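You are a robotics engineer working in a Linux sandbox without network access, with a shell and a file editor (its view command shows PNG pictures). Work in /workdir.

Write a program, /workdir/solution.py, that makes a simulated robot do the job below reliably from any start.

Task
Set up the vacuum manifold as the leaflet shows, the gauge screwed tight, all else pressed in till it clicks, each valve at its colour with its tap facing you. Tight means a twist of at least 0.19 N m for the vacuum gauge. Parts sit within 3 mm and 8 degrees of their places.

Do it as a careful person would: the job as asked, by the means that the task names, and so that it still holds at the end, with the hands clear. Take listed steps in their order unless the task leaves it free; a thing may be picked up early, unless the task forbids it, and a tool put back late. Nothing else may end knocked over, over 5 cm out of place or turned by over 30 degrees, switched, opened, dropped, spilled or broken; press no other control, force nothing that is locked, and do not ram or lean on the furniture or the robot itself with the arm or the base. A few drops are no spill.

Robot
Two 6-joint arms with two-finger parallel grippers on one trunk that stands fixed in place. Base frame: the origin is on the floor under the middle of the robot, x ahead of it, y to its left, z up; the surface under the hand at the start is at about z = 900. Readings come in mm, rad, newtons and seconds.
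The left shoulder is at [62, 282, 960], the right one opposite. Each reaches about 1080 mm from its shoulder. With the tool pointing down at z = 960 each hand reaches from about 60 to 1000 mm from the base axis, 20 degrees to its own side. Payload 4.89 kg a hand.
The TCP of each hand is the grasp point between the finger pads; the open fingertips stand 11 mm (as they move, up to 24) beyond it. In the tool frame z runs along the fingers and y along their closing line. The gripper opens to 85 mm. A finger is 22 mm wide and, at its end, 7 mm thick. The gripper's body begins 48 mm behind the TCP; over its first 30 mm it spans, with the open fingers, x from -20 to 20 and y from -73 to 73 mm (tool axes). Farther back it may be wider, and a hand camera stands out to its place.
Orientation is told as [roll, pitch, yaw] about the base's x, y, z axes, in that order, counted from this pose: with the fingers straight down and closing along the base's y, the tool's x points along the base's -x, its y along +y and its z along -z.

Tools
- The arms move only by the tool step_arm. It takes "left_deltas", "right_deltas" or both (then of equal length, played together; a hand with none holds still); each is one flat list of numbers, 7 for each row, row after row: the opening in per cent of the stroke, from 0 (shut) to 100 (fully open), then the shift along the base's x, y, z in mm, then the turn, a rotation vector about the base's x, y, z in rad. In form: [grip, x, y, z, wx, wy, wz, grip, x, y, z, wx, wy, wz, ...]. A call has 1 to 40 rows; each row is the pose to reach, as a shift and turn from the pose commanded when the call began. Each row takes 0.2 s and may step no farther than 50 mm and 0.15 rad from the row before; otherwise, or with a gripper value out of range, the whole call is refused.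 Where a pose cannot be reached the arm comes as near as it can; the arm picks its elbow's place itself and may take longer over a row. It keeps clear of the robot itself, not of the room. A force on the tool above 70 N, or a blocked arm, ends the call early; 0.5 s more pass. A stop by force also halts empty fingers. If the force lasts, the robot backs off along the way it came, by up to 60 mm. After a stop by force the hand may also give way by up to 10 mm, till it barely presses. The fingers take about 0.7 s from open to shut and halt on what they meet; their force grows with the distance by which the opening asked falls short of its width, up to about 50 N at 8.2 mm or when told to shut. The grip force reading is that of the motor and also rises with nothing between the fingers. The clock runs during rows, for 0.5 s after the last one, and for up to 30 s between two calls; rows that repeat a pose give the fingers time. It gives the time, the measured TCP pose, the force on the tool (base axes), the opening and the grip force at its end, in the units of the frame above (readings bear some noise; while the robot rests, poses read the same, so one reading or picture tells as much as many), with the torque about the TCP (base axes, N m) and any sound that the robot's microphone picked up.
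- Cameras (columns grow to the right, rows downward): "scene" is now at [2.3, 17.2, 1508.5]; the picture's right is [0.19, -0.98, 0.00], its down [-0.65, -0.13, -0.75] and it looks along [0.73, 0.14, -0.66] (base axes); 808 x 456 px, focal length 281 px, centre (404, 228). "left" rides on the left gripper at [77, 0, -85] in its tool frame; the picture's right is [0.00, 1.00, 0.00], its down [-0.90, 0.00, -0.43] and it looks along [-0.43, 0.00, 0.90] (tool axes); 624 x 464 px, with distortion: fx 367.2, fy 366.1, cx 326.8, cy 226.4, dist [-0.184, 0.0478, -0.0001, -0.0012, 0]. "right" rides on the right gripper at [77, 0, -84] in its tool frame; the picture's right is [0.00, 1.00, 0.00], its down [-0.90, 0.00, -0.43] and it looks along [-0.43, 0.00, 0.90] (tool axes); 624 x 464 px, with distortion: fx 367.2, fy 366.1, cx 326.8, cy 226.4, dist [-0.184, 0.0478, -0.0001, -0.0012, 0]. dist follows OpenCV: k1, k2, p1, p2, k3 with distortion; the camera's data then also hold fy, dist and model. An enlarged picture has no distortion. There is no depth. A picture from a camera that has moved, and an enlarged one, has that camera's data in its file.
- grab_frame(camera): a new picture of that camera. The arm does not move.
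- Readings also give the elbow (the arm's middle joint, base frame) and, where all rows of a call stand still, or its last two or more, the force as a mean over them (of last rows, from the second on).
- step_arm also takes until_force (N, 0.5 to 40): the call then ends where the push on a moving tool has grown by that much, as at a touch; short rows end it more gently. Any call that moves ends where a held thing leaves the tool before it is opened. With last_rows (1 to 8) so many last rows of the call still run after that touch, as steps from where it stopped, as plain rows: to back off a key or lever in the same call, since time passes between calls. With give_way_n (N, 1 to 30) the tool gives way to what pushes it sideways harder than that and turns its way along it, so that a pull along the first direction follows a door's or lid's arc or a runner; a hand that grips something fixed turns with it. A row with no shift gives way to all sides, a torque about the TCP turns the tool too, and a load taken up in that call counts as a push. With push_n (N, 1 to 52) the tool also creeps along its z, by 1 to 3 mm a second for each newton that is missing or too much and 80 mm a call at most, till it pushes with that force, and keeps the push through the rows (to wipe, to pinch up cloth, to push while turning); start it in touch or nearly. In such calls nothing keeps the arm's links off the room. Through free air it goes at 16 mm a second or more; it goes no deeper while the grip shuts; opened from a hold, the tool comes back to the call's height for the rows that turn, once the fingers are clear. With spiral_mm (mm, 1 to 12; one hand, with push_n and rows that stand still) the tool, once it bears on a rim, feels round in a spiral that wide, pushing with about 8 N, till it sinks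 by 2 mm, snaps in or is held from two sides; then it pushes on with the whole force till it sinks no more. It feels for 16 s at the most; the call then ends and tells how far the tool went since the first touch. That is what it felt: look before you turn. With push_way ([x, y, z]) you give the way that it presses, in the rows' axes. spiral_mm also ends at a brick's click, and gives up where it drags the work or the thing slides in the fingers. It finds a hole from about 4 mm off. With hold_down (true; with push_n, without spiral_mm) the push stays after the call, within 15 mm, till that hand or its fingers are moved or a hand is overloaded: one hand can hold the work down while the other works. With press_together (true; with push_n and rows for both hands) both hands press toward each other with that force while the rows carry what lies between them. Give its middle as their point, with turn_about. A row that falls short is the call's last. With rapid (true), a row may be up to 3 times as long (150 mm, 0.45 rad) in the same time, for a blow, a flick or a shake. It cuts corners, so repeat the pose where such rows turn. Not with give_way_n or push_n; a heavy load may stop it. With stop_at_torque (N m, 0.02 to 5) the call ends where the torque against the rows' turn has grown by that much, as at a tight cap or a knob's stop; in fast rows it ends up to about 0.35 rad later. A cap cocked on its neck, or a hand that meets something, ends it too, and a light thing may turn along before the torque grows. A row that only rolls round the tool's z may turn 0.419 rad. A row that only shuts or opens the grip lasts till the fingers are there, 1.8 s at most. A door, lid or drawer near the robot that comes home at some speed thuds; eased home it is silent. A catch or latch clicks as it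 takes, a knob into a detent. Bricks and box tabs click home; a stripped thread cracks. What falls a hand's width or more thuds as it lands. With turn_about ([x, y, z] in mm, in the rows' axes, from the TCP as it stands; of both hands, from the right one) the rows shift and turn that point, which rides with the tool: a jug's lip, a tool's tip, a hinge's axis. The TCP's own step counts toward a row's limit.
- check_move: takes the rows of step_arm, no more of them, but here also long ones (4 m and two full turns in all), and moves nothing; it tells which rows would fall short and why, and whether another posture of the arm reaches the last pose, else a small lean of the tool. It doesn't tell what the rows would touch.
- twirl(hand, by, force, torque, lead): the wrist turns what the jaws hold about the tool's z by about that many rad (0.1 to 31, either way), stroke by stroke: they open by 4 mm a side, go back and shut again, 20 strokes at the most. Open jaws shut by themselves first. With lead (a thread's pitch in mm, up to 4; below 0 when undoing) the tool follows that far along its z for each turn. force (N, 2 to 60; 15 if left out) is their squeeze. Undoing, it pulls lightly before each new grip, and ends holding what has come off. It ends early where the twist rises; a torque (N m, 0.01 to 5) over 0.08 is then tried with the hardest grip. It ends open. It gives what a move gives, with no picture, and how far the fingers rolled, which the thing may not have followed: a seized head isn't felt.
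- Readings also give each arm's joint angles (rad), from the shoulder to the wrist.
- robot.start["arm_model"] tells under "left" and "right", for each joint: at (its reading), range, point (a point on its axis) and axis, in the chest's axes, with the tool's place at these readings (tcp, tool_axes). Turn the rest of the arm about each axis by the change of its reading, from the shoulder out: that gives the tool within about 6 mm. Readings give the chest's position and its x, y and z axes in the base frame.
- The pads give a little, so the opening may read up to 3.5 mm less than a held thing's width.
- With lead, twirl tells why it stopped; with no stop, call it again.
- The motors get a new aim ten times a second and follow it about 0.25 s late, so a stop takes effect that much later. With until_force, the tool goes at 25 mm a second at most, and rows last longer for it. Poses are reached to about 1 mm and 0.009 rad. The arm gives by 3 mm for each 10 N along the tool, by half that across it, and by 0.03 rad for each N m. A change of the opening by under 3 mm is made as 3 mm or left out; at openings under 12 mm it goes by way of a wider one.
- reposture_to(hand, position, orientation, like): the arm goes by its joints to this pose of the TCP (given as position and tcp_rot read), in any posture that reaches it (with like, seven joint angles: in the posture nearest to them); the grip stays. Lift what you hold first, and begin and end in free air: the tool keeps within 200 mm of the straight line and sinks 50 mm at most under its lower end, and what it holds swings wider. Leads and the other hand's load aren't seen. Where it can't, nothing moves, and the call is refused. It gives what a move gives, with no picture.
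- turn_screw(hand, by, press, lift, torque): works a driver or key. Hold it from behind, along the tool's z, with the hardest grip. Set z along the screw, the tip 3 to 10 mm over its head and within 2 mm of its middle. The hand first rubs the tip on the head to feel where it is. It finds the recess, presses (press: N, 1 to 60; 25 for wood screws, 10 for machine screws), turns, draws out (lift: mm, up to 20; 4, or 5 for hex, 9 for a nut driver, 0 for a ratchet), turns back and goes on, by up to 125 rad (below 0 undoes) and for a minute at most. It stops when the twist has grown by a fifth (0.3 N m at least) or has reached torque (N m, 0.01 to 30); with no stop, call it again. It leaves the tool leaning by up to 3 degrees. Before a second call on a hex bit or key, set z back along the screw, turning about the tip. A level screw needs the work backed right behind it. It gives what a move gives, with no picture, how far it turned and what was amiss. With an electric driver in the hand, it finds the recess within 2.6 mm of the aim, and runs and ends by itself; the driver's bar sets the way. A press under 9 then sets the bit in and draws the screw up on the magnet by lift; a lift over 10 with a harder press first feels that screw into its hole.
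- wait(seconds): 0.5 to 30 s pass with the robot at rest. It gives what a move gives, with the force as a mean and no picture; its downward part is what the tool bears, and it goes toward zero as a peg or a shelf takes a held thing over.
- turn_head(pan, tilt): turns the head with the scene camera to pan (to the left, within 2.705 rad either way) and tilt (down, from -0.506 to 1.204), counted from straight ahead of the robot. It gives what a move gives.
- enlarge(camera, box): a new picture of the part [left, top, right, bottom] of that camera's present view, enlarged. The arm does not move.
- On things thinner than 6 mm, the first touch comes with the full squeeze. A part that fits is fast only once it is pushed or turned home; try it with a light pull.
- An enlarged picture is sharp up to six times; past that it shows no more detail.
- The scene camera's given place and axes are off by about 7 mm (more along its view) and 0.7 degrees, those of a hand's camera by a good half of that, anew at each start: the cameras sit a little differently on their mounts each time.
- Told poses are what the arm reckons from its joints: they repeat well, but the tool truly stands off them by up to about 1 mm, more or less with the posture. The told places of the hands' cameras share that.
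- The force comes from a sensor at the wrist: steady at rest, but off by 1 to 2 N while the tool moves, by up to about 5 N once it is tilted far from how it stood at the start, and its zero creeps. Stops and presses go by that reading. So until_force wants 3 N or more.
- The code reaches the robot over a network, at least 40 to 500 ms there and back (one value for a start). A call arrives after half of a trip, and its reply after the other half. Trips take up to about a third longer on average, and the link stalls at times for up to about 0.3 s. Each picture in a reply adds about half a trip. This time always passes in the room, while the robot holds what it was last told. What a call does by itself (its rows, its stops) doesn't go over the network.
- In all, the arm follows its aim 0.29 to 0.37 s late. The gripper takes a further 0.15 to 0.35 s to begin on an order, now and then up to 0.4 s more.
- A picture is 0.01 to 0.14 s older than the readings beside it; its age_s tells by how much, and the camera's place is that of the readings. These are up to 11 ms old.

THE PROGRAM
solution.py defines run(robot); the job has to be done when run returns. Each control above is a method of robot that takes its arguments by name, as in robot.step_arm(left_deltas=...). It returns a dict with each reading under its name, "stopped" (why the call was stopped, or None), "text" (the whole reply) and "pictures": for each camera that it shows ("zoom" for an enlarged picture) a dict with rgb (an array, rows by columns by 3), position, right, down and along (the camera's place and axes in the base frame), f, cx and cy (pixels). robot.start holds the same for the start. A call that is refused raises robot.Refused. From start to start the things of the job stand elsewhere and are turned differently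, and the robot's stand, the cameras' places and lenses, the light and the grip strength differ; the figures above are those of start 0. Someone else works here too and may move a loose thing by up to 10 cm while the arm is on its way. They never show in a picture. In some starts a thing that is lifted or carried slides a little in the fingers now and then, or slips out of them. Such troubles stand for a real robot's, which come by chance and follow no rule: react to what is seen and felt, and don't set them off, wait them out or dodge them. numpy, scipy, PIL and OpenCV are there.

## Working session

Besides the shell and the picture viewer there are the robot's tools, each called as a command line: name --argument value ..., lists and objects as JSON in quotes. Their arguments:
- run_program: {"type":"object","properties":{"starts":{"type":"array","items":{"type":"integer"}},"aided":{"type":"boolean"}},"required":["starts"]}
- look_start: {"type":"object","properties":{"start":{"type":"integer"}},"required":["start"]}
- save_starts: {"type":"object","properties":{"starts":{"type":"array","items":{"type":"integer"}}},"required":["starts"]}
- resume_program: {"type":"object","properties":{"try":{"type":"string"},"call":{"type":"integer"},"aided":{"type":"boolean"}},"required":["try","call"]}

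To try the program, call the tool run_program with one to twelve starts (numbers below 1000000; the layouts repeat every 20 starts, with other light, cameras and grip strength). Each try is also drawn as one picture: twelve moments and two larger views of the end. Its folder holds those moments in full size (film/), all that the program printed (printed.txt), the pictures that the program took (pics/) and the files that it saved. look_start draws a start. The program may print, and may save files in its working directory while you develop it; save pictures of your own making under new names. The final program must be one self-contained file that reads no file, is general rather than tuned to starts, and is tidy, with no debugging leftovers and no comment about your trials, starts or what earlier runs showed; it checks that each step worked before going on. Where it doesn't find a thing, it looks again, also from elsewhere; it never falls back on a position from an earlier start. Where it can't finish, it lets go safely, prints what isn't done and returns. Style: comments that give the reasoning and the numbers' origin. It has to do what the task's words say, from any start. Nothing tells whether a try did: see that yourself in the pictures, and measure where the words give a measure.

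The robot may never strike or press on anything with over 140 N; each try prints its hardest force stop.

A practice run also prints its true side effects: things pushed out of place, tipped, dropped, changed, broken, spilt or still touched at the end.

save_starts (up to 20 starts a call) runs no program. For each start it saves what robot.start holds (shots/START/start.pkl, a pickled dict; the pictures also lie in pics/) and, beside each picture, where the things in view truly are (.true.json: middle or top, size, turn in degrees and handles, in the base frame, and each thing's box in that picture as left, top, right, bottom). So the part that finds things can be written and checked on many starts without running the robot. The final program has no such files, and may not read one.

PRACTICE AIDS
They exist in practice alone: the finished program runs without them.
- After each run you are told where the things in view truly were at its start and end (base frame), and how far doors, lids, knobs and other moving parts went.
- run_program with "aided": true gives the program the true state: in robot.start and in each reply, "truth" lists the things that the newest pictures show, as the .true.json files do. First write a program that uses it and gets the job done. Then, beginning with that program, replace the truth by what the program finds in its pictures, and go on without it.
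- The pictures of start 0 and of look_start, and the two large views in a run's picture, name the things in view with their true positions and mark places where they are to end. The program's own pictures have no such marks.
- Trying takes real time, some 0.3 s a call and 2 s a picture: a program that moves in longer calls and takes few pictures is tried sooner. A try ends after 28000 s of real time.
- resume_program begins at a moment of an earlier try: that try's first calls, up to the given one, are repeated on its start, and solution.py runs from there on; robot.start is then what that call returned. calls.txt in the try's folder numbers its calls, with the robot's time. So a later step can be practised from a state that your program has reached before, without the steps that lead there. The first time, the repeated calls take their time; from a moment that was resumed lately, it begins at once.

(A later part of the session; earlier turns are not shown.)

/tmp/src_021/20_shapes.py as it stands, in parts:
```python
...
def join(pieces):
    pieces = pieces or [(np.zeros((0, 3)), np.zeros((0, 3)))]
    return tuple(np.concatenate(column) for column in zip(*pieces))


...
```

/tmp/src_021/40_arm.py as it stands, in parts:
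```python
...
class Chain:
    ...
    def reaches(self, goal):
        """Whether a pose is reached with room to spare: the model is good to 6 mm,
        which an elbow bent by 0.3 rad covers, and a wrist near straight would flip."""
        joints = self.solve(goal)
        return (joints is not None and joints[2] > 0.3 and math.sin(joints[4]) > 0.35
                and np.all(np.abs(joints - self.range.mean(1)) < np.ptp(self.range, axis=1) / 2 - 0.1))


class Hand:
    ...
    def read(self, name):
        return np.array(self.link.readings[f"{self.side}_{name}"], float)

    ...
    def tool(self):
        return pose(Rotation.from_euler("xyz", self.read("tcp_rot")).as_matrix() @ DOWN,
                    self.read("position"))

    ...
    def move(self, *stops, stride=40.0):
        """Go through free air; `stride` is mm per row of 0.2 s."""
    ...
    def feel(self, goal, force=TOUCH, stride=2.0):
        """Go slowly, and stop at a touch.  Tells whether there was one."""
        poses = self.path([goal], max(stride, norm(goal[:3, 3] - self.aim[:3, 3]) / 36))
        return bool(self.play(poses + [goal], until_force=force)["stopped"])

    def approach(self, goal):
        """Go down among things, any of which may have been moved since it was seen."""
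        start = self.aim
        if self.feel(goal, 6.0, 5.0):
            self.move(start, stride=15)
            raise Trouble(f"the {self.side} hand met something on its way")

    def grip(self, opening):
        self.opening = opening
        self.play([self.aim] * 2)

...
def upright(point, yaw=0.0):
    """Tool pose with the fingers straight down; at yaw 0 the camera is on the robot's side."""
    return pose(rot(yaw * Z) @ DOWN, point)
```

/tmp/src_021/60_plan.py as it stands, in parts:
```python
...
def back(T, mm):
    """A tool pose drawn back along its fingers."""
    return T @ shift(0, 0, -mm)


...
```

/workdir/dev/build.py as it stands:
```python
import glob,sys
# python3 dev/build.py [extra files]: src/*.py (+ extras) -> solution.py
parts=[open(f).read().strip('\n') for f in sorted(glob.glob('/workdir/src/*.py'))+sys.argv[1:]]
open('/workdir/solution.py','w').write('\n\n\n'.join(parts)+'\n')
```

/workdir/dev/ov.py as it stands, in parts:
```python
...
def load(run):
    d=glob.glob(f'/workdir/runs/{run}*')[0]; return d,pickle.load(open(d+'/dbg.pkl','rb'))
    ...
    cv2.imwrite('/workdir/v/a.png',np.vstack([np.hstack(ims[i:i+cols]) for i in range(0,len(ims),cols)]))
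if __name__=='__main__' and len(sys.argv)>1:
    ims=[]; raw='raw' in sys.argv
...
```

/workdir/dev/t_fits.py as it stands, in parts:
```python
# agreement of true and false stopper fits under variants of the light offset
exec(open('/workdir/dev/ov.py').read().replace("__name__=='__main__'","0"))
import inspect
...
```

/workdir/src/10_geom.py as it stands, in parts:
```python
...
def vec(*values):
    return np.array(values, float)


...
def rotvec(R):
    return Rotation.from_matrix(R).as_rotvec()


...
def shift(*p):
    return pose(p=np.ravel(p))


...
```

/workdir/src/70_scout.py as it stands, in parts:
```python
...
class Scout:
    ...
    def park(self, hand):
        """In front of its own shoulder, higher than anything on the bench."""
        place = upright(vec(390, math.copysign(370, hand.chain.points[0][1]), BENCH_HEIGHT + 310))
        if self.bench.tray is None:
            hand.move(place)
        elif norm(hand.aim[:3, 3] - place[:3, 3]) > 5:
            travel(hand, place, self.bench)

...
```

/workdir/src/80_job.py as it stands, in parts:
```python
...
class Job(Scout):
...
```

run_program --starts '[45,46,47,48,49,50,52,54]'

```text
start 45: the program ran to its end; ended at 899 s after 435 calls; force stops 0; side effects: none; picture: runs/024_start45/film.png
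truly, at the start (base frame, mm): vacuum gauge middle [707.0, -248.0, 950.0], turned -90.0 degrees; luer stopper middle [770.0, 35.0, 911.0], turned -121.0 degrees; luer stopper middle [743.0, 134.0, 911.0], turned -3.0 degrees; red luer valve middle [737.0, 410.0, 931.0], turned -90.0 degrees; yellow luer valve middle [627.0, 486.0, 912.0], turned 5.0 degrees; green luer valve middle [742.0, 513.0, 916.0], turned -138.0 degrees; blue luer valve middle [607.0, 431.0, 912.0], turned 154.0 degrees; binding column middle [672.0, -140.0, 942.0], turned -90.0 degrees; binding column middle [672.0, -190.0, 942.0], turned -90.0 degrees; binding column middle [742.0, -140.0, 942.0], turned -90.0 degrees; binding column middle [742.0, -190.0, 942.0], turned -90.0 degrees; vacuum manifold middle [657.0, 108.0, 934.0], turned -90.0 degrees; valve holder middle [707.0, 410.0, 912.0], turned -90.0 degrees
truly, at the end (base frame, mm): vacuum gauge middle [662.0, -4.0, 977.0], turned -85.0 degrees; luer stopper middle [662.0, 165.0, 969.0], turned -123.0 degrees; luer stopper middle [662.0, 45.0, 969.0], turned -75.0 degrees; red luer valve middle [657.0, 245.0, 975.0], turned -91.0 degrees; yellow luer valve middle [657.0, 205.0, 976.0], turned -86.0 degrees; green luer valve middle [657.0, 125.0, 975.0], turned -88.0 degrees; blue luer valve middle [657.0, 85.0, 975.0], turned -86.0 degrees; binding column middle [662.0, 85.0, 1022.0], turned -91.0 degrees; binding column middle [662.0, 125.0, 1022.0], turned -90.0 degrees; binding column middle [662.0, 205.0, 1022.0], turned -61.0 degrees; binding column middle [662.0, 245.0, 1022.0], turned -72.0 degrees; valve holder middle [707.0, 410.0, 912.0], turned -90.0 degrees
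truly, parts that move: rear unit fourth drawer slides from 0 (shut) to 300 (open) mm: 0 at the start, 0 to 0 on the way, 0 at the end; film box flap turns from 0 (shut) to 120 (open) degrees: 16 at the start, 16 to 16 on the way, 16 at the end

cpu 72

start 46: the program ran to its end; ended at 1048 s after 504 calls; force stops 0; side effects: none; picture: runs/024_start46/film.png
truly, at the start (base frame, mm): vacuum gauge middle [707.0, -298.0, 950.0], turned -90.0 degrees; luer stopper middle [580.0, 365.0, 911.0], turned -143.0 degrees; luer stopper middle [831.0, 325.0, 911.0], turned -14.0 degrees; red luer valve middle [778.0, 387.0, 912.0], turned 175.0 degrees; yellow luer valve middle [632.0, 466.0, 916.0], turned -64.0 degrees; green luer valve middle [759.0, 452.0, 912.0], turned 112.0 degrees; blue luer valve middle [624.0, 299.0, 912.0], turned 148.0 degrees; binding column middle [672.0, -190.0, 942.0], turned -90.0 degrees; binding column middle [672.0, -240.0, 942.0], turned -90.0 degrees; binding column middle [742.0, -190.0, 942.0], turned -90.0 degrees; binding column middle [742.0, -240.0, 942.0], turned -90.0 degrees; valve holder middle [707.0, 360.0, 912.0], turned -90.0 degrees; vacuum manifold middle [657.0, 58.0, 934.0], turned -90.0 degrees; manifold tray middle [707.0, 60.0, 906.0], turned -90.0 degrees
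truly, at the end (base frame, mm): vacuum gauge middle [661.0, -54.0, 977.0], turned -83.0 degrees; luer stopper middle [661.0, -5.0, 969.0], turned -103.0 degrees; luer stopper middle [661.0, 115.0, 969.0], turned -90.0 degrees; red luer valve middle [657.0, 195.0, 975.0], turned -88.0 degrees; yellow luer valve middle [657.0, 155.0, 975.0], turned -88.0 degrees; green luer valve middle [657.0, 75.0, 976.0], turned -89.0 degrees; blue luer valve middle [657.0, 35.0, 976.0], turned -88.0 degrees; binding column middle [661.0, 75.0, 1022.0], turned -101.0 degrees; binding column middle [661.0, 35.0, 1022.0], turned -90.0 degrees; binding column middle [661.0, 155.0, 1022.0], turned -121.0 degrees; binding column middle [661.0, 195.0, 1022.0], turned -90.0 degrees; valve holder middle [707.0, 360.0, 912.0], turned -90.0 degrees; column holder middle [707.0, -240.0, 921.0], turned -90.0 degrees
truly, parts that move: rear unit fourth drawer slides from 0 (shut) to 300 (open) mm: 0 at the start, 0 to 0 on the way, 0 at the end
331  761.3   !! the right arm was stopped: stopped in row 7 (right hand): the held thing left the tool; the commanded po
428  930.2  !! the right arm fell short of its goal
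cpu 102

start 47: the program ran to its end; ended at 1045 s after 474 calls; force stops 1, the hardest at 70 N; side effects: none; picture: runs/024_start47/film.png
truly, at the start (base frame, mm): vacuum gauge middle [657.0, -298.0, 950.0], turned -90.0 degrees; luer stopper middle [567.0, 294.0, 911.0], turned -85.0 degrees; luer stopper middle [776.0, 322.0, 911.0], turned 49.0 degrees; red luer valve middle [687.0, 266.0, 912.0], turned -69.0 degrees; yellow luer valve middle [632.0, 452.0, 912.0], turned -57.0 degrees; green luer valve middle [734.0, 413.0, 912.0], turned 149.0 degrees; blue luer valve middle [617.0, 360.0, 931.0], turned -90.0 degrees; binding column middle [622.0, -190.0, 942.0], turned -90.0 degrees; binding column middle [622.0, -240.0, 942.0], turned -90.0 degrees; binding column middle [692.0, -190.0, 942.0], turned -90.0 degrees; binding column middle [692.0, -240.0, 942.0], turned -90.0 degrees; column holder middle [657.0, -240.0, 921.0], turned -90.0 degrees; vacuum manifold middle [607.0, 58.0, 934.0], turned -90.0 degrees; manifold tray middle [657.0, 60.0, 906.0], turned -90.0 degrees; valve holder middle [657.0, 360.0, 912.0], turned -90.0 degrees
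truly, at the end (base frame, mm): vacuum gauge middle [612.0, -54.0, 977.0], turned -84.0 degrees; luer stopper middle [611.0, 115.0, 969.0], turned -83.0 degrees; luer stopper middle [611.0, -5.0, 969.0], turned 104.0 degrees; red luer valve middle [607.0, 195.0, 975.0], turned -89.0 degrees; yellow luer valve middle [607.0, 155.0, 976.0], turned -89.0 degrees; green luer valve middle [607.0, 75.0, 975.0], turned -90.0 degrees; blue luer valve middle [607.0, 35.0, 976.0], turned -89.0 degrees; binding column middle [611.0, 75.0, 1022.0], turned -90.0 degrees; binding column middle [612.0, 35.0, 1022.0], turned -90.0 degrees; binding column middle [611.0, 195.0, 1022.0], turned -90.0 degrees; binding column middle [611.0, 155.0, 1022.0], turned -120.0 degrees; valve holder middle [657.0, 360.0, 912.0], turned -90.0 degrees; column holder middle [657.0, -240.0, 921.0], turned -90.0 degrees
truly, parts that move: film box flap turns from 0 (shut) to 120 (open) degrees: 16 at the start, 16 to 16 on the way, 16 at the end
212  523.3    !! the fingers met something beside the yellow valve
231  557.1    !! the yellow valve isn't where it was
cpu 94

start 48: the program ran to its end; ended at 1196 s after 484 calls; force stops 0; side effects: none; picture: runs/024_start48/film.png
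truly, at the start (base frame, mm): vacuum gauge middle [807.0, -248.0, 950.0], turned -90.0 degrees; luer stopper middle [857.0, 87.0, 911.0], turned -112.0 degrees; luer stopper middle [786.0, 504.0, 911.0], turned 64.0 degrees; red luer valve middle [835.0, 305.0, 912.0], turned -52.0 degrees; yellow luer valve middle [695.0, 453.0, 912.0], turned -91.0 degrees; green luer valve middle [880.0, 438.0, 912.0], turned 177.0 degrees; blue luer valve middle [729.0, 300.0, 912.0], turned 33.0 degrees; binding column middle [772.0, -140.0, 942.0], turned -90.0 degrees; binding column middle [772.0, -190.0, 942.0], turned -90.0 degrees; binding column middle [842.0, -140.0, 942.0], turned -90.0 degrees; binding column middle [842.0, -190.0, 942.0], turned -90.0 degrees; vacuum manifold middle [757.0, 108.0, 934.0], turned -90.0 degrees; valve holder middle [807.0, 410.0, 912.0], turned -90.0 degrees
truly, at the end (base frame, mm): vacuum gauge middle [761.0, -4.0, 977.0], turned -85.0 degrees; luer stopper middle [761.0, 45.0, 969.0], turned -108.0 degrees; luer stopper middle [761.0, 165.0, 969.0], turned 118.0 degrees; red luer valve middle [757.0, 245.0, 975.0], turned -89.0 degrees; yellow luer valve middle [757.0, 205.0, 975.0], turned -90.0 degrees; green luer valve middle [757.0, 125.0, 975.0], turned -90.0 degrees; blue luer valve middle [757.0, 85.0, 976.0], turned -90.0 degrees; binding column middle [761.0, 125.0, 1022.0], turned -90.0 degrees; binding column middle [762.0, 85.0, 1022.0], turned -90.0 degrees; binding column middle [761.0, 205.0, 1022.0], turned -45.0 degrees; binding column middle [762.0, 245.0, 1022.0], turned -59.0 degrees
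truly, parts that move: rear unit fourth drawer slides from 0 (shut) to 300 (open) mm: 0 at the start, 0 to 0 on the way, 0 at the end; film box flap turns from 0 (shut) to 120 (open) degrees: 16 at the start, 16 to 16 on the way, 16 at the end
165  460.7    !! the left arm was stopped: stopped in row 11 (left hand): the held thing left the tool; the commanded po
cpu 84

start 49: the program ran to its end; ended at 1103 s after 533 calls; force stops 0; side effects: none; picture: runs/024_start49/film.png
truly, at the start (base frame, mm): vacuum gauge middle [707.0, -298.0, 950.0], turned -90.0 degrees; luer stopper middle [765.0, 44.0, 911.0], turned 148.0 degrees; luer stopper middle [591.0, 287.0, 911.0], turned -165.0 degrees; red luer valve middle [782.0, 320.0, 912.0], turned 155.0 degrees; yellow luer valve middle [644.0, 446.0, 912.0], turned 155.0 degrees; green luer valve middle [798.0, 382.0, 912.0], turned 78.0 degrees; blue luer valve middle [684.0, 259.0, 912.0], turned 173.0 degrees; binding column middle [672.0, -190.0, 942.0], turned -90.0 degrees; binding column middle [672.0, -240.0, 942.0], turned -90.0 degrees; binding column middle [742.0, -190.0, 942.0], turned -90.0 degrees; binding column middle [742.0, -240.0, 942.0], turned -90.0 degrees; column holder middle [707.0, -240.0, 921.0], turned -90.0 degrees; vacuum manifold middle [657.0, 58.0, 934.0], turned -90.0 degrees
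truly, at the end (base frame, mm): vacuum gauge middle [661.0, -54.0, 977.0], turned -83.0 degrees; luer stopper middle [661.0, 115.0, 969.0], turned -87.0 degrees; luer stopper middle [661.0, -5.0, 969.0], turned -76.0 degrees; red luer valve middle [657.0, 195.0, 975.0], turned -89.0 degrees; yellow luer valve middle [657.0, 155.0, 975.0], turned -89.0 degrees; green luer valve middle [657.0, 75.0, 976.0], turned -90.0 degrees; blue luer valve middle [657.0, 35.0, 975.0], turned -93.0 degrees; binding column middle [661.0, 75.0, 1022.0], turned -90.0 degrees; binding column middle [661.0, 35.0, 1022.0], turned -90.0 degrees; binding column middle [661.0, 195.0, 1022.0], turned -91.0 degrees; binding column middle [661.0, 155.0, 1022.0], turned -62.0 degrees; valve holder middle [707.0, 360.0, 912.0], turned -90.0 degrees; column holder middle [707.0, -240.0, 921.0], turned -90.0 degrees
truly, parts that move: rear unit fourth drawer slides from 0 (shut) to 300 (open) mm: 0 at the start, 0 to 0 on the way, 0 at the end
 79  238.2    !! the stopper isn't where it was
251  562.6    !! the fingers didn't shut on the yellow valve as they should
460  987.4  !! the right arm fell short of its goal
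cpu 106

start 50: the program ran to its end; ended at 1117 s after 495 calls; force stops 0; side effects: none; picture: runs/024_start50/film.png
truly, at the start (base frame, mm): vacuum gauge middle [757.0, -298.0, 950.0], turned -90.0 degrees; luer stopper middle [628.0, 366.0, 911.0], turned -59.0 degrees; luer stopper middle [717.0, 264.0, 911.0], turned -126.0 degrees; red luer valve middle [871.0, 376.0, 912.0], turned 14.0 degrees; yellow luer valve middle [750.0, 466.0, 916.0], turned -139.0 degrees; green luer valve middle [848.0, 464.0, 914.0], turned -136.0 degrees; blue luer valve middle [686.0, 390.0, 917.0], turned 175.0 degrees; binding column middle [722.0, -190.0, 942.0], turned -90.0 degrees; binding column middle [722.0, -240.0, 942.0], turned -90.0 degrees; binding column middle [792.0, -190.0, 942.0], turned -90.0 degrees; binding column middle [792.0, -240.0, 942.0], turned -90.0 degrees; valve holder middle [757.0, 360.0, 912.0], turned -90.0 degrees; vacuum manifold middle [707.0, 58.0, 934.0], turned -90.0 degrees
truly, at the end (base frame, mm): vacuum gauge middle [711.0, -54.0, 977.0], turned -84.0 degrees; luer stopper middle [711.0, 115.0, 969.0], turned -107.0 degrees; luer stopper middle [711.0, -5.0, 969.0], turned -77.0 degrees; red luer valve middle [707.0, 195.0, 975.0], turned -89.0 degrees; yellow luer valve middle [707.0, 155.0, 975.0], turned -90.0 degrees; green luer valve middle [707.0, 75.0, 976.0], turned -90.0 degrees; blue luer valve middle [707.0, 35.0, 976.0], turned -90.0 degrees; binding column middle [711.0, 75.0, 1022.0], turned -90.0 degrees; binding column middle [711.0, 35.0, 1022.0], turned -90.0 degrees; binding column middle [711.0, 155.0, 1022.0], turned -30.0 degrees; binding column middle [711.0, 195.0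, 1022.0], turned -75.0 degrees
truly, parts that move: rear unit fourth drawer slides from 0 (shut) to 300 (open) mm: 0 at the start, 0 to 0 on the way, 0 at the end
336  825.6    !! the fingers met something beside the blue valve
355  861.5    !! the blue valve isn't where it was
cpu 108

start 52: the program ran to its end; ended at 945 s after 425 calls; force stops 1, the hardest at 70 N; side effects: none; picture: runs/024_start52/film.png
truly, at the start (base frame, mm): vacuum gauge middle [757.0, -298.0, 950.0], turned -90.0 degrees; luer stopper middle [644.0, 365.0, 911.0], turned 13.0 degrees; red luer valve middle [879.0, 334.0, 912.0], turned -93.0 degrees; yellow luer valve middle [732.0, 467.0, 916.0], turned -93.0 degrees; green luer valve middle [876.0, 453.0, 912.0], turned 131.0 degrees; blue luer valve middle [717.0, 360.0, 931.0], turned -90.0 degrees; binding column middle [722.0, -190.0, 942.0], turned -90.0 degrees; binding column middle [722.0, -240.0, 942.0], turned -90.0 degrees; binding column middle [792.0, -190.0, 942.0], turned -90.0 degrees; binding column middle [792.0, -240.0, 942.0], turned -90.0 degrees; vacuum manifold middle [707.0, 58.0, 934.0], turned -90.0 degrees; valve holder middle [757.0, 360.0, 912.0], turned -90.0 degrees; manifold tray middle [757.0, 60.0, 906.0], turned -90.0 degrees
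truly, at the end (base frame, mm): vacuum gauge middle [710.0, -54.0, 977.0], turned -85.0 degrees; luer stopper middle [711.0, -5.0, 969.0], turned -85.0 degrees; luer stopper middle [711.0, 115.0, 969.0], turned -77.0 degrees; red luer valve middle [707.0, 195.0, 976.0], turned -89.0 degrees; yellow luer valve middle [707.0, 155.0, 975.0], turned -90.0 degrees; green luer valve middle [707.0, 75.0, 976.0], turned -90.0 degrees; blue luer valve middle [706.0, 35.0, 976.0], turned -91.0 degrees; binding column middle [711.0, 75.0, 1022.0], turned -90.0 degrees; binding column middle [711.0, 35.0, 1022.0], turned -90.0 degrees; binding column middle [712.0, 195.0, 1022.0], turned -76.0 degrees; binding column middle [711.0, 155.0, 1022.0], turned -30.0 degrees
truly, parts that move: rear unit fourth drawer slides from 0 (shut) to 300 (open) mm: 0 at the start, 0 to 0 on the way, 0 at the end; film box flap turns from 0 (shut) to 120 (open) degrees: 16 at the start, 16 to 16 on the way, 16 at the end

cpu 92

start 54: the program ran to its end; ended at 991 s after 451 calls; force stops 0; side effects: none; picture: runs/024_start54/film.png
truly, at the start (base frame, mm): vacuum gauge middle [757.0, -298.0, 950.0], turned -90.0 degrees; luer stopper middle [837.0, 273.0, 911.0], turned -151.0 degrees; luer stopper middle [679.0, 434.0, 911.0], turned -5.0 degrees; red luer valve middle [885.0, 362.0, 912.0], turned -127.0 degrees; yellow luer valve middle [715.0, 467.0, 916.0], turned -104.0 degrees; green luer valve middle [870.0, 461.0, 912.0], turned 86.0 degrees; blue luer valve middle [717.0, 360.0, 931.0], turned -90.0 degrees; binding column middle [722.0, -190.0, 942.0], turned -90.0 degrees; binding column middle [722.0, -240.0, 942.0], turned -90.0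 degrees; binding column middle [792.0, -190.0, 942.0], turned -90.0 degrees; binding column middle [792.0, -240.0, 942.0], turned -90.0 degrees; vacuum manifold middle [707.0, 58.0, 934.0], turned -90.0 degrees; column holder middle [757.0, -240.0, 921.0], turned -90.0 degrees; manifold tray middle [757.0, 60.0, 906.0], turned -90.0 degrees
truly, at the end (base frame, mm): vacuum gauge middle [711.0, -54.0, 977.0], turned -84.0 degrees; luer stopper middle [711.0, -5.0, 969.0], turned 156.0 degrees; luer stopper middle [712.0, 115.0, 969.0], turned -72.0 degrees; red luer valve middle [708.0, 195.0, 975.0], turned -89.0 degrees; yellow luer valve middle [707.0, 155.0, 976.0], turned -88.0 degrees; green luer valve middle [707.0, 74.0, 975.0], turned -87.0 degrees; blue luer valve middle [707.0, 35.0, 975.0], turned -90.0 degrees; binding column middle [712.0, 75.0, 1022.0], turned -106.0 degrees; binding column middle [711.0, 35.0, 1022.0], turned -106.0 degrees; binding column middle [712.0, 155.0, 1022.0], turned -30.0 degrees; binding column middle [712.0, 195.0, 1022.0], turned -74.0 degrees
truly, parts that move: rear unit fourth drawer slides from 0 (shut) to 300 (open) mm: 0 at the start, 0 to 0 on the way, 0 at the end; film box flap turns from 0 (shut) to 120 (open) degrees: 16 at the start, 16 to 16 on the way, 16 at the end
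 68  224.5    !! the fingers didn't shut on the stopper as they should
cpu 78
```

```bash
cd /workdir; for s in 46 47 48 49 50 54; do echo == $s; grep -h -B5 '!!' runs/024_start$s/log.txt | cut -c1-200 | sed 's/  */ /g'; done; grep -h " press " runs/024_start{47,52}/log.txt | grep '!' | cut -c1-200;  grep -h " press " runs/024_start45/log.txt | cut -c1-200
```

```text
== 46
322 734.0 grasp right c0.69 w5.6 lean0 yaw54 [495.97 19.98 926.42] 0.0s
326 748.4 spot 0.58 blu[482 1 907]t91
326 748.4 grasp right c0.60 w5.6 lean0 yaw54 [496.07 20.66 926.63] 0.0s
330 759.6 shut right 5.6 50.2 [-0.1 0.1 0.1]
331 761.3 . step_arm right stopped in row 7 (right hand): the held thing left the tool; the commanded [] [496.3, 21.1, 986.0] [0.0, 0.1, -1.0]
331 761.3 !! the right arm was stopped: stopped in row 7 (right hand): the held thing left the tool; the commanded pose is now the measured one
--
419 916.4 enter right 
421 921.1 . step_arm right stopped in row 11 (right hand): touch; the commanded pose now lies on the r ['heard: snap'] [661.1, 154.4, 1058.1] [0.0, -1.3, -0.8]
421 921.1 press_home right 
426 927.2 press column 0.1:3 0.1:11 0.1:16 0.0:24 0.1:-2
426 927.2 entered [ 0.1 -0.27 0.12] [ 0.5 -0.6 -2.3]
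428 930.2 !! the right arm fell short of its goal
== 47
204 500.9 take right yellow valve 
204 500.9 grasp right c0.78 w5.6 lean0 yaw-105 [427. -23.27 928.02] 0.0s
208 511.5 spot 0.53 yel[433 1 908]t90
208 511.5 grasp right c0.60 w5.6 lean0 yaw-105 [426.87 -22.66 927.35] 0.0s
211 520.9 . step_arm right stopped in row 8 (right hand): touch; the commanded pose now lies on the ro [] [426.8, -21.6, 930.6] [0.1, -1.0, 0.3]
212 523.3 !! the fingers met something beside the yellow valve
--
227 547.6 fetch yellow valve 
227 547.6 seek yellow valve
227 547.6 grasp right c0.78 w5.6 lean0 yaw-105 [426.87 -22.66 927.35] 0.0s
227 547.6 take right yellow valve 
227 547.6 grasp right c0.78 w5.6 lean0 yaw-105 [426.87 -22.66 927.35] 0.0s
231 557.1 !! the yellow valve isn't where it was
== 48
156 437.8 grasp left c1.55 w41 lean1 yaw-56 [836.8 302.21 930.75] 0.2s
159 444.8 grasp left c1.48 w41 lean1 yaw-56 [837.46 302.09 930.72] 0.2s
163 455.0 shut left 40.8 43.7 [-0.5 -0.1 0.7]
164 457.5 lay_down left
165 460.7 . step_arm left stopped in row 11 (left hand): the held thing left the tool; the commanded [] [585.8, 8.8, 1016.9] [-0.3, -0.8, 0.4]
165 460.7 !! the left arm was stopped: stopped in row 11 (left hand): the held thing left the tool; the commanded pose is now the measured one
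== 49
 67 211.2 shut left 13.5 58.6 [-0.2 -0.2 0.1]
 68 213.5 lay_down left
 75 228.7 grasp right c0.73 w5.6 lean0 yaw73 [485.64 15.92 926.05] 0.0s
 75 228.7 take right stopper 
 75 228.7 grasp right c0.73 w5.6 lean0 yaw73 [485.64 15.92 926.05] 0.0s
 79 238.2 !! the stopper isn't where it was
--
242 541.0 grasp left c2.46 w14 lean15 yaw-120 [623.04 430.3 934.08] 0.6s
245 547.5 spot 0.41 yel[640 448 912]t92
245 547.5 grasp left c2.59 w14 lean15 yaw-120 [623.05 430.09 933.85] 0.6s
249 559.2 . step_arm left stopped in row 2 (left hand): the held thing left the tool; the commanded p [] [622.2, 430.3, 940.5] [-0.9, 0.2, 2.2]
249 559.2 shut left 0.0 48.6 [-0.9 0.2 2.2]
251 562.6 !! the fingers didn't shut on the yellow valve as they should
--
453 978.3 . step_arm right stopped in row 11 (right hand): touch; the commanded pose now lies on the r [] [662.9, 154.8, 1059.9] [0.2, 0.4, 0.1]
453 978.3 press_home right 
455 980.5 . step_arm right ['heard: snap'] [661.9, 154.7, 1058.3] [-0.5, 0.3, 11.6]
458 984.4 press column 1.3:7 -0.1:12* -0.1:17 -0.1:24 0.2:2
458 984.4 entered [0.52 0.2 0.22] [-0.7 0. 2.5]
460 987.4 !! the right arm fell short of its goal
== 50
328 799.4 take right blue valve 
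328 799.4 grasp right c0.63 w5.6 lean0 yaw-19 [558.78 -5.82 926.77] 0.0s
332 813.2 spot 0.62 blu[536 2 907]t91
332 813.2 grasp right c0.60 w5.6 lean0 yaw-19 [558.42 -6.34 926.5 ] 0.0s
335 823.1 . step_arm right stopped in row 8 (right hand): touch; the commanded pose now lies on the ro [] [557.6, -5.6, 930.1] [1.3, 0.9, -0.4]
336 825.6 !! the fingers met something beside the blue valve
--
351 851.9 fetch blue valve 
351 851.9 seek blue valve
351 851.9 grasp right c0.63 w5.6 lean0 yaw-19 [558.42 -6.34 926.5 ] 0.0s
351 851.9 take right blue valve 
351 851.9 grasp right c0.63 w5.6 lean0 yaw-19 [558.42 -6.34 926.5 ] 0.0s
355 861.5 !! the blue valve isn't where it was
== 54
 58 201.4 grasp left c0.49 w13.8 lean0 yaw25 [840.58 273.9 931.01] 0.1s
 58 201.4 take left stopper 
 58 201.4 grasp left c0.49 w13.8 lean0 yaw25 [840.58 273.9 931.01] 0.1s
 62 211.6 grasp left c0.45 w13.8 lean0 yaw25 [841.26 272.47 930.95] 0.1s
 66 220.8 shut left 0.0 36.6 [-0.1 0.2 0.4]
 68 224.5 !! the fingers didn't shut on the stopper as they should
383  892.7     press blue valve 7.0:6 6.4:12 5.3:16 4.5:24 3.7:29 -0.2:2*! -0.2:1
208  512.7     press red valve 7.8:6 6.7:12 5.7:16 5.1:22 4.6:27 0.2:2*! 0.2:3
104  287.6     press stopper 1.9:9 1.8:15 0.7:19* 0.7:27 0.7:0
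152  380.3     press stopper 2.1:8 2.0:14 1.1:19* 1.1:26 1.1:1
175  412.4     press red valve 7.5:7 6.8:13 4.9:18 4.3:24 0.0:22* 0.0:1
226  513.5     press yellow valve 8.2:7 7.2:13 5.9:18 5.1:23 4.7:28 4.0:35 0.5:36* 0.5:1
275  623.7     press green valve 7.8:7 6.9:12 5.8:17 5.0:22 0.5:22* 0.5:1
325  728.0     press blue valve 7.0:6 6.3:12 5.1:17 4.1:21 -0.4:20* -0.4:1
348  767.2     press column 7.5:6 7.4:12 7.4:17 7.3:23 7.6:1
357  779.5     press column 7.4:6 7.4:12 7.5:17 7.4:22 7.3:27 7.6:1
365  791.6     press column -0.4:6 -1.3:10* -1.4:16 -1.4:21 -1.3:3
386  823.9     press column 0.4:6 0.4:11 0.4:15 0.3:21 0.4:-2
408  858.2     press column 0.3:6 0.3:11 0.3:19 0.2:24 0.2:1
430  891.4     press column 0.5:8 -0.5:12* -0.5:18 -0.6:25 -0.6:1
```

```bash
cd /workdir && for s in 024_start{45,46,47,48,49,50,52,54}; do echo $s $(grep -h " press " runs/$s/log.txt | awk '{printf "%s%s ", substr($4,1,3), ($0~/\*/?"":"(" ($4=="column"||$4=="stopper"?$5:$6) ")")}'); done; sed -n '/STEP the column on valve 1/,/STEP the column on valve 2/p' runs/024_start45/log.txt | grep -v "press\|step_arm" | cut -c1-170 | sed 's/  */ /g' | sed -n '5,30p'; grep -A14 "fell short" runs/024_start46/log.txt | cut -c1-150| sed 's/  */ /g' | tail -12; sed -n '426,429p' runs/024_start46/calls.txt | cut -c1-200
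```

```text
024_start45 sto sto red yel gre blu col(7.5:6) col(7.4:6) col col(0.4:6) col(0.3:6) col
024_start46 sto sto red yel gre blu col col(0.1:3) col(0.2:5) col col
024_start47 sto sto red yel gre blu col col(0.0:5) col col
024_start48 sto sto red yel gre blu col col(0.3:3) col col
024_start49 sto sto red yel gre blu col col col(1.0:7) col col
024_start50 sto sto red yel gre blu col col col(0.2:5) col
024_start52 sto sto red yel gre blu col(-0.0:4) col col col
024_start54 sto sto red yel gre blu col col col col
329 731.4 take_top column 
329 731.4 grasp right c0.04 w18.4 lean20 yaw-15 [ 738.73 -189.36 978.15] 0.0s
329 731.4 take right column 
329 731.4 grasp right c0.04 w18.4 lean20 yaw-15 [ 738.73 -189.36 978.15] 0.0s
332 740.2 fit find_again column 0.80 [ 742.44 -190.02 916.81] d [-1.11 0.66 0.2 ] [ 0. 0.2 -0. ]
332 740.2 grasp right c0.00 w18.4 lean20 yaw-15 [ 737.83 -188.73 978.37] 0.0s
336 748.2 shut right 18.4 52.8 [0. 0.4 0.7]
337 750.6 line_up right 
340 757.1 fit check_load column 0.50 [ 661.58 243.05 1016.89] d [ 0.71 -0.44 1.93] [ 0.3 -3.7 -0. ]
340 757.1 load w18.1 [13.41 0.06 58.63] axis [-0.28 -0. -0.96] tap [-0.93 0.26 0.27]
341 757.1 fit check_manifold manifold 0.75 [661.9 144.83 963.8 ] d [-0.35 0.67 -0.18] [ 0. -0.1 0.1]
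341 757.1 home [ 658.33 244.76 1055.97]
341 757.1 enter right 
365 791.6 entered [ 1.67 -0.06 -1.27] [2. 0.3 3. ]
367 795.0 sits_wrong right column 
368 795.0 fit check_manifold manifold 0.68 [662.11 144.92 963.73] d [ 0.2 0.09 -0.07] [-0.1 -0. -0.1]
369 795.0 fit <genexpr> column 0.70 [662.5 244.97 996.15] d [0.28 0.03 0.47] [ 0. 0.9 -0. ]
369 795.0 fit <genexpr> column 0.70 [662.49 244.97 996.16] d [ 0.27 0.03 -0.52] [ 0. 0.9 -0. ]
369 795.0 STEP the column on valve 2 0 ['col[ 743 -140 942]t0', 'col[ 673 -191 942]t0', 'col[ 673 -140 942]t1']
428 930.2 find_manifold left
432 937.8 fit locate manifold 0.46 [661.92 95.05 963.7 ] d [ 0. -0.36 1.93] [0.1 0.1 0.1]
435 946.5 fit check_manifold manifold 0.63 [661.28 94.45 963.84] d [-0.64 -0.6 0.14] [-0. 0.3 0. ]
436 946.5 fit <genexpr> column 0.72 [661.31 154.48 995.8 ] d [ 0.14 0.09 -0.16] [-0.1 0.1 -0. ]
436 946.5 fit <genexpr> column 0.72 [661.31 154.48 995.8 ] d [ 0.14 0.09 -0.16] [-0.1 0.1 -0. ]
436 946.5 finish column 
436 946.5 take_top column 
436 946.5 grasp right None 0.2s
436 946.5 grasp right c0.08 w18.4 lean10 yaw45 [ 659.63 152.82 1057.98] 0.1s
436 946.5 take right column 
436 946.5 grasp right c0.08 w18.4 lean10 yaw45 [ 659.63 152.82 1057.98] 0.1s
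438 949.9 fit find_again column 0.71 [661.39 154.81 996.05] d [0.08 0.33 0.25] [ 0.1 -0. 0. ]
426 927.2 s step_arm
427 928.7 s step_arm
428 930.2 s step_arm
429 934.6 s step_arm
```

```bash
cd /workdir && python3 - <<'E'
import re
for s,lo,hi in((47,208,250),(50,332,375),(54,62,100)):
    print(s,[' '.join(l.split()[0:1]+l.split()[3:])[:50] for l in open(f'runs/024_start{s}/log.txt') if ' spot ' in l and lo<=int(l.split()[0])<=hi])
E
python3 dev/ov.py 024_start47 208 231 024_start50 332 355 024_start54 62 024_start49 245
```

```text
47 ['208 0.53 yel[433 1 908]t90']
50 ['332 0.62 blu[536 2 907]t91', '374 0.62 blu[ 713 -392 908]t91']
54 ['85 0.60 sto[865 320 911]t90', '85 0.35 sto[860 320 914]t108', '85 0.42 red[882 358 911]t91', '87 0.40 yel[714 464 913]t96', '88 0.42 red[882 358 912]t91']
```

View /workdir/v/a.png

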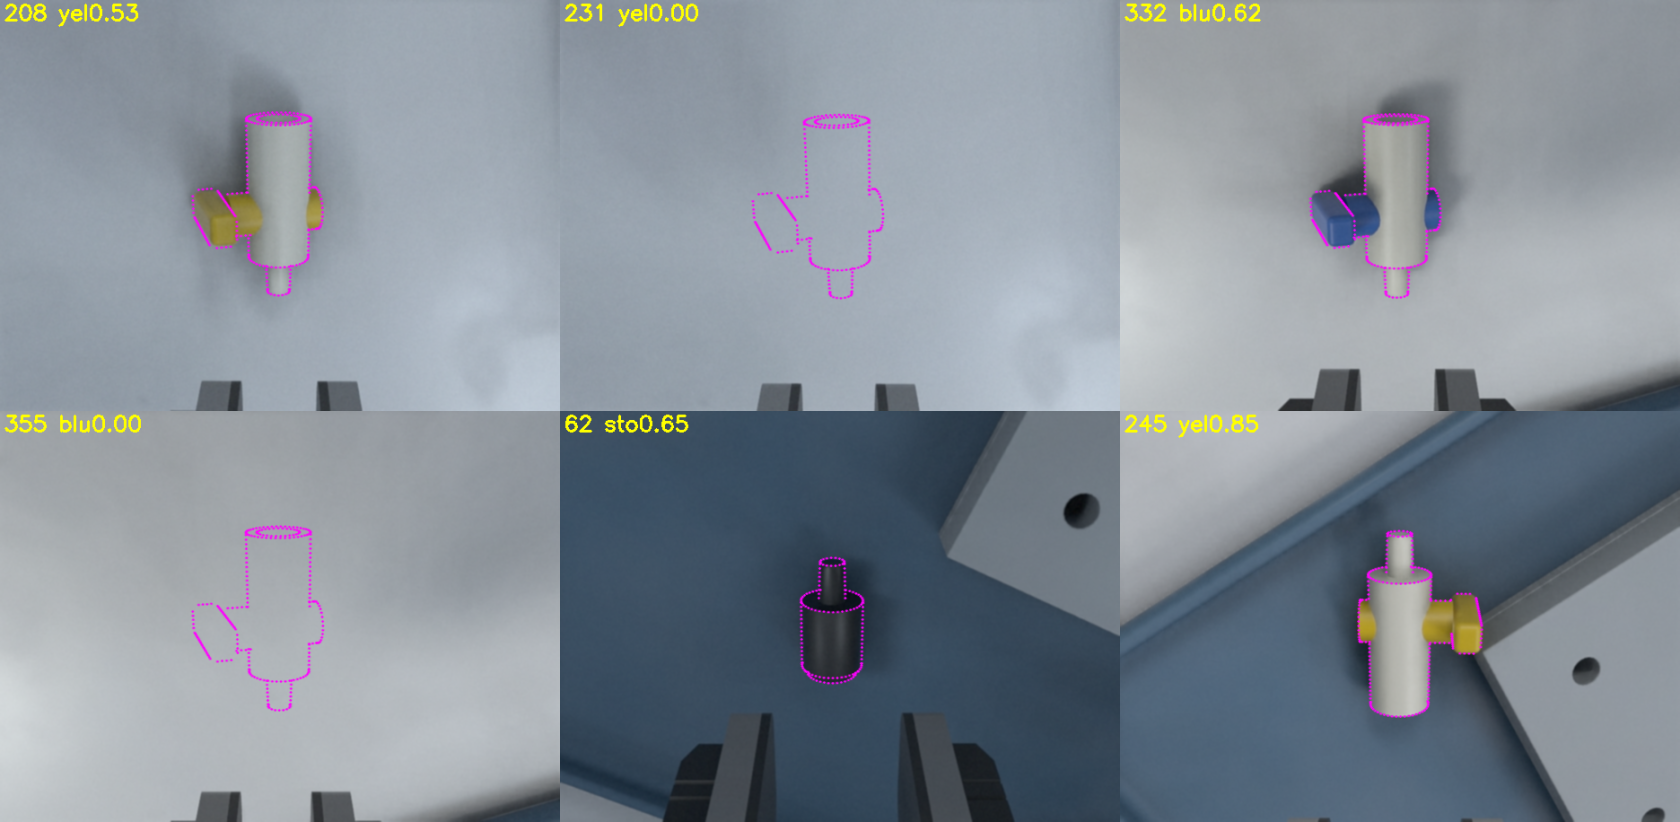

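```bash
cd /workdir && grep -A22 "yellow valve isn't" runs/024_start47/log.txt | grep "grasp" | head -2; grep -A25 "fingers didn't shut on the yellow" runs/024_start49/log.txt | grep "grasp\|spot" | head -4; cat > dev/x7.py <<'E'
def main(robot):
    job=Job(robot); rng=np.random.default_rng(1)
    job.park(job.left); job.park(job.right)
    for hand in (job.right,job.left):
        hand.opening=12.5
        for k in range(10):
            T=upright(vec(rng.uniform(420,600),rng.uniform(-20,20),945),rng.uniform(-2,2))
            if not hand.chain.reaches(T): continue
            def err(G): return (hand.tool[:3,3]-G[:3,3]).round(1)
            hand.move(back(T,120)); hand.approach(back(T,55)); e0=err(back(T,55))
            hand.move(back(T,45),stride=10); hand.approach(back(T,14)); e1=err(back(T,14))
            if k%2: 
                hand.feel(shift(-e1*(1,1,0))@T)
            else: hand.feel(T)
            e2=err(T); r=rotvec(hand.tool[:3,:3]@T[:3,:3].T); hand.grip(12.5); e3=err(T)
            print('!!' if 0 else '',hand.side,T[:2,3].round(),'corr' if k%2 else '    ',e0,e1,e2,e3,(r*1000).round())
            hand.move(back(T,120))
        job.park(hand)
E
python3 dev/build.py dev/wrap.py dev/x7.py
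```

```text
262  612.0     grasp right None 0.0s
262  612.0     grasp left c2.77 w14 lean33 yaw88 [ 605.25 -401.98  930.24] 2.5s
265  583.4     grasp right None 0.0s
265  583.4     grasp left c2.83 w7 lean1 yaw-29 [650.63 442.05 947.85] 0.8s
265  583.4      grasp left c2.83 w7 lean1 yaw-29 [650.63 442.05 947.85] 0.8s
267  588.0      spot 0.43 yel[641 448 912]t91
```

run_program --starts '[48]' --aided true

```text
start 48: the program ran to its end; ended at 352 s after 144 calls; force stops 0; side effects: none; picture: runs/025_start48/film.png
truly, at the start (base frame, mm): vacuum gauge middle [807.0, -248.0, 950.0], turned -90.0 degrees; luer stopper middle [857.0, 87.0, 911.0], turned -112.0 degrees; luer stopper middle [786.0, 504.0, 911.0], turned 64.0 degrees; red luer valve middle [835.0, 305.0, 912.0], turned -52.0 degrees; yellow luer valve middle [695.0, 453.0, 912.0], turned -91.0 degrees; green luer valve middle [880.0, 438.0, 912.0], turned 177.0 degrees; blue luer valve middle [729.0, 300.0, 912.0], turned 33.0 degrees; binding column middle [772.0, -140.0, 942.0], turned -90.0 degrees; binding column middle [772.0, -190.0, 942.0], turned -90.0 degrees; binding column middle [842.0, -140.0, 942.0], turned -90.0 degrees; binding column middle [842.0, -190.0, 942.0], turned -90.0 degrees; vacuum manifold middle [757.0, 108.0, 934.0], turned -90.0 degrees; valve holder middle [807.0, 410.0, 912.0], turned -90.0 degrees
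truly, at the end (base frame, mm): vacuum gauge middle [807.0, -248.0, 950.0], turned -90.0 degrees; luer stopper middle [857.0, 87.0, 911.0], turned -112.0 degrees; luer stopper middle [786.0, 504.0, 911.0], turned 64.0 degrees; red luer valve middle [835.0, 305.0, 912.0], turned -52.0 degrees; yellow luer valve middle [695.0, 453.0, 912.0], turned -91.0 degrees; green luer valve middle [880.0, 438.0, 912.0], turned 177.0 degrees; blue luer valve middle [729.0, 300.0, 912.0], turned 33.0 degrees; binding column middle [772.0, -140.0, 942.0], turned -90.0 degrees; binding column middle [772.0, -190.0, 942.0], turned -90.0 degrees; binding column middle [842.0, -140.0, 942.0], turned -90.0 degrees; binding column middle [842.0, -190.0, 942.0], turned -90.0 degrees
truly, parts that move: rear unit fourth drawer slides from 0 (shut) to 300 (open) mm: 0 at the start, 0 to 0 on the way, 0 at the end

cpu 1
```

```bash
cd /workdir && cat runs/025_start48/log.txt | sed 's/  */ /g'
```

```text
 right [512. 18.] [0.1 0.2 0.2] [-0.1 0.1 -0.2] [ 0.1 0.1 -0.2] [ 0.1 0.1 -0.1] [-3. 2. 0.]
 right [591. -8.] corr [ 0. -0.2 -0.6] [-0.2 -0.3 0.1] [0. 0. 0.] [0.1 0.1 0.1] [-2. -5. -2.]
 right [569. -4.] [-0.3 0. -0.1] [ 0. 0.2 -0.4] [-0.3 0.1 0.2] [-0.3 0.1 0.3] [0. 0. 1.]
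 right [425. 10.] corr [ 0. -0.1 -0.3] [ 0.2 -0. -0.4] [ 0.1 -0. -0.4] [ 0.1 -0. -0.3] [ 1. 2. -3.]
 right [479. 12.] [-0.2 0.1 -0.3] [-0.3 -0.1 -0.4] [-0.1 -0. 0.1] [-0.1 -0. 0.2] [-1. -2. -2.]
 right [502. -15.] corr [ 0.1 -0.3 -0.3] [-0.1 -0.1 0.1] [-0.1 -0.1 -0.1] [-0. -0.1 0. ] [ 4. -2. -0.]
 right [457. -10.] [ 0.1 -0.1 -0.2] [-0.2 -0.1 -0.4] [0.2 0. 0. ] [ 0.2 -0.1 0. ] [-2. 0. 1.]
 right [470. -1.] corr [ 0.1 -0.1 -0.6] [-0.1 0.1 -0.1] [-0.2 0.1 0.3] [-0.2 0.1 0.3] [-2. -1. -1.]
 right [593. 9.] [ 0. -0.5 -0.1] [ 0.2 -0.4 -0.3] [ 0.1 0.1 -0.1] [0.2 0.1 0. ] [1. 4. 2.]
 right [470. -14.] corr [-0.1 -0.4 0. ] [-0. -0.2 -0.2] [-0.1 0.3 -0.3] [-0.1 0.3 -0.2] [ 3. -1. -4.]
 left [513. -15.] [ 0.3 -0.2 0.4] [ 0.3 -0.3 0.3] [ 0.1 -0.5 0.1] [ 0.1 -0.5 0.2] [ 3. -1. 0.]
 left [560. 5.] corr [ 0.1 -0.6 -0.6] [-0.1 -0.4 -0.6] [-0. 0.3 0.4] [-0. 0.3 0.5] [0. 0. 1.]
 left [427. 1.] [0.1 0.1 0.3] [ 0.3 -0. -0.4] [-0. -0.1 0. ] [ 0.1 -0.1 0.1] [-2. -2. -0.]
 left [431. 6.] corr [0.3 0.2 0.1] [ 0.1 -0.1 0.2] [ 0.2 -0.3 0.2] [ 0.2 -0.3 0.3] [ 2. -0. -2.]
 left [527. -10.] [-0.3 -0.4 -0.3] [-0.1 -0.5 0.4] [-0.1 -0.4 -0.1] [-0.2 -0.4 0. ] [ 2. -0. -1.]
 left [512. 0.] corr [0.2 0.1 0.5] [0.1 0.2 0.4] [-0.1 -0.6 -0.1] [-0.1 -0.6 -0.1] [ 2. -0. -0.]
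 left [447. 13.] [ 0.1 -0.4 0. ] [ 0.3 -0.4 0. ] [ 0.2 -0.4 -0.1] [ 0.2 -0.4 0. ] [-1. 1. -0.]
 left [562. -12.] corr [ 0.4 -0.2 -0.1] [ 0.2 -0.5 0.1] [0.4 0.5 0. ] [0.4 0.5 0.1] [ 2. -1. -1.]
 left [454. -17.] [-0. -0.3 -0.1] [-0. -0.2 0.2] [-0.2 -0.4 0.4] [-0.2 -0.4 0.4] [0. 2. 2.]
 left [575. 15.] corr [ 0.4 0.1 -0.1] [ 0.3 0.1 -0.3] [0.2 0.1 0.5] [0.2 0.1 0.6] [2. 4. 2.]
```

```bash
cd /workdir && sed -n '/met something beside/,/isn.t where/p' runs/024_start50/log.txt | cut -c1-120 | sed 's/  */ /g' | grep -v "genexpr\|STEP"; python3 - <<'E'
exec(open('/workdir/dev/ov.py').read().replace("__name__=='__main__'","0"))
d,D=load('024_start50')
for e in D['views']:
    if 330<=e['n']<=375: print(e['n'],e['side'],e['tool'][:3,3].round(),e['width'],end=' | ')
E
ls runs/024_start50/film runs/024_start47/film
```

```text
336 825.6 !! the fingers met something beside the blue valve
With the valve in port 5: the fingers met something beside the blue valve.
336 825.6 recover blue valve 
336 825.6 find_manifold left
340 833.0 fit locate manifold 0.58 [711.06 95.18 963.89] d [-0.18 -0.16 0.29] [0. 0.3 0.1]
342 836.6 fit check_manifold manifold 0.69 [711.2 95.26 964.05] d [0.14 0.07 0.16] [0. 0.3 0. ]
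343 836.6 find_rack
345 844.4 . step_arm right ['heard: thud, thud'] [679.6, -216.7, 1143.5] [0.7, 0.0, 0.1]
347 844.4 fit locate rack 0.81 [ 756.8 -239.37 901.98] d [ 0.01 -0.09 -0.71] [ 0. 0.5 -0.1]
347 844.4 find_holder
351 851.9 fit locate holder 0.91 [757.29 360.37 903.21] d [ 0.03 -0.1 -0.29] [0.1 0.5 0.1]
351 851.9 fit_part blue valve 
351 851.9 fetch blue valve 
351 851.9 seek blue valve
351 851.9 grasp right c0.63 w5.6 lean0 yaw-19 [558.42 -6.34 926.5 ] 0.0s
351 851.9 take right blue valve 
351 851.9 grasp right c0.63 w5.6 lean0 yaw-19 [558.42 -6.34 926.5 ] 0.0s
355 861.5 !! the blue valve isn't where it was
332 right [557.  -5. 981.] 12.7 | 339 left [ 679.   67. 1199.] 85.3 | 340 left [ 679.   67. 1199.] 85.3 | 342 left [ 707.   40. 1057.] 85.3 | 343 left [ 707.   40. 1057.] 85.3 | 346 right [ 680. -217. 1144.] 85.3 | 347 right [ 680. -217. 1144.] 85.3 | 350 left [ 674.  346. 1139.] 85.3 | 351 left [ 674.  346. 1139.] 85.3 | 355 right [558.  -6. 982.] 11.9 | 358 left [ 679.   68. 1199.] 85.3 | 359 left [ 679.   68. 1199.] 85.3 | 361 left [ 707.   40. 1058.] 85.3 | 362 left [ 707.   40. 1058.] 85.3 | 365 right [ 680. -217. 1144.] 85.3 | 366 right [ 680. -217. 1144.] 85.3 | 369 left [ 678.  345. 1139.] 85.3 | 370 left [ 678.  345. 1139.] 85.3 | 373 right [ 495.   -5. 1114.] 85.3 | 374 right [ 495.   -5. 1114.] 85.3 | runs/024_start47/film:
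00_0s.png
01_26s.png
02_55s.png
03_121s.png
04_215s.png
05_274s.png
06_344s.png
07_428s.png
08_532s.png
09_699s.png
10_863s.png
11_1045s.png

runs/024_start50/film:
00_0s.png
01_25s.png
02_69s.png
03_92s.png
04_170s.png
05_281s.png
06_349s.png
07_485s.png
08_613s.png
09_758s.png
10_1041s.png
11_1117s.png
```

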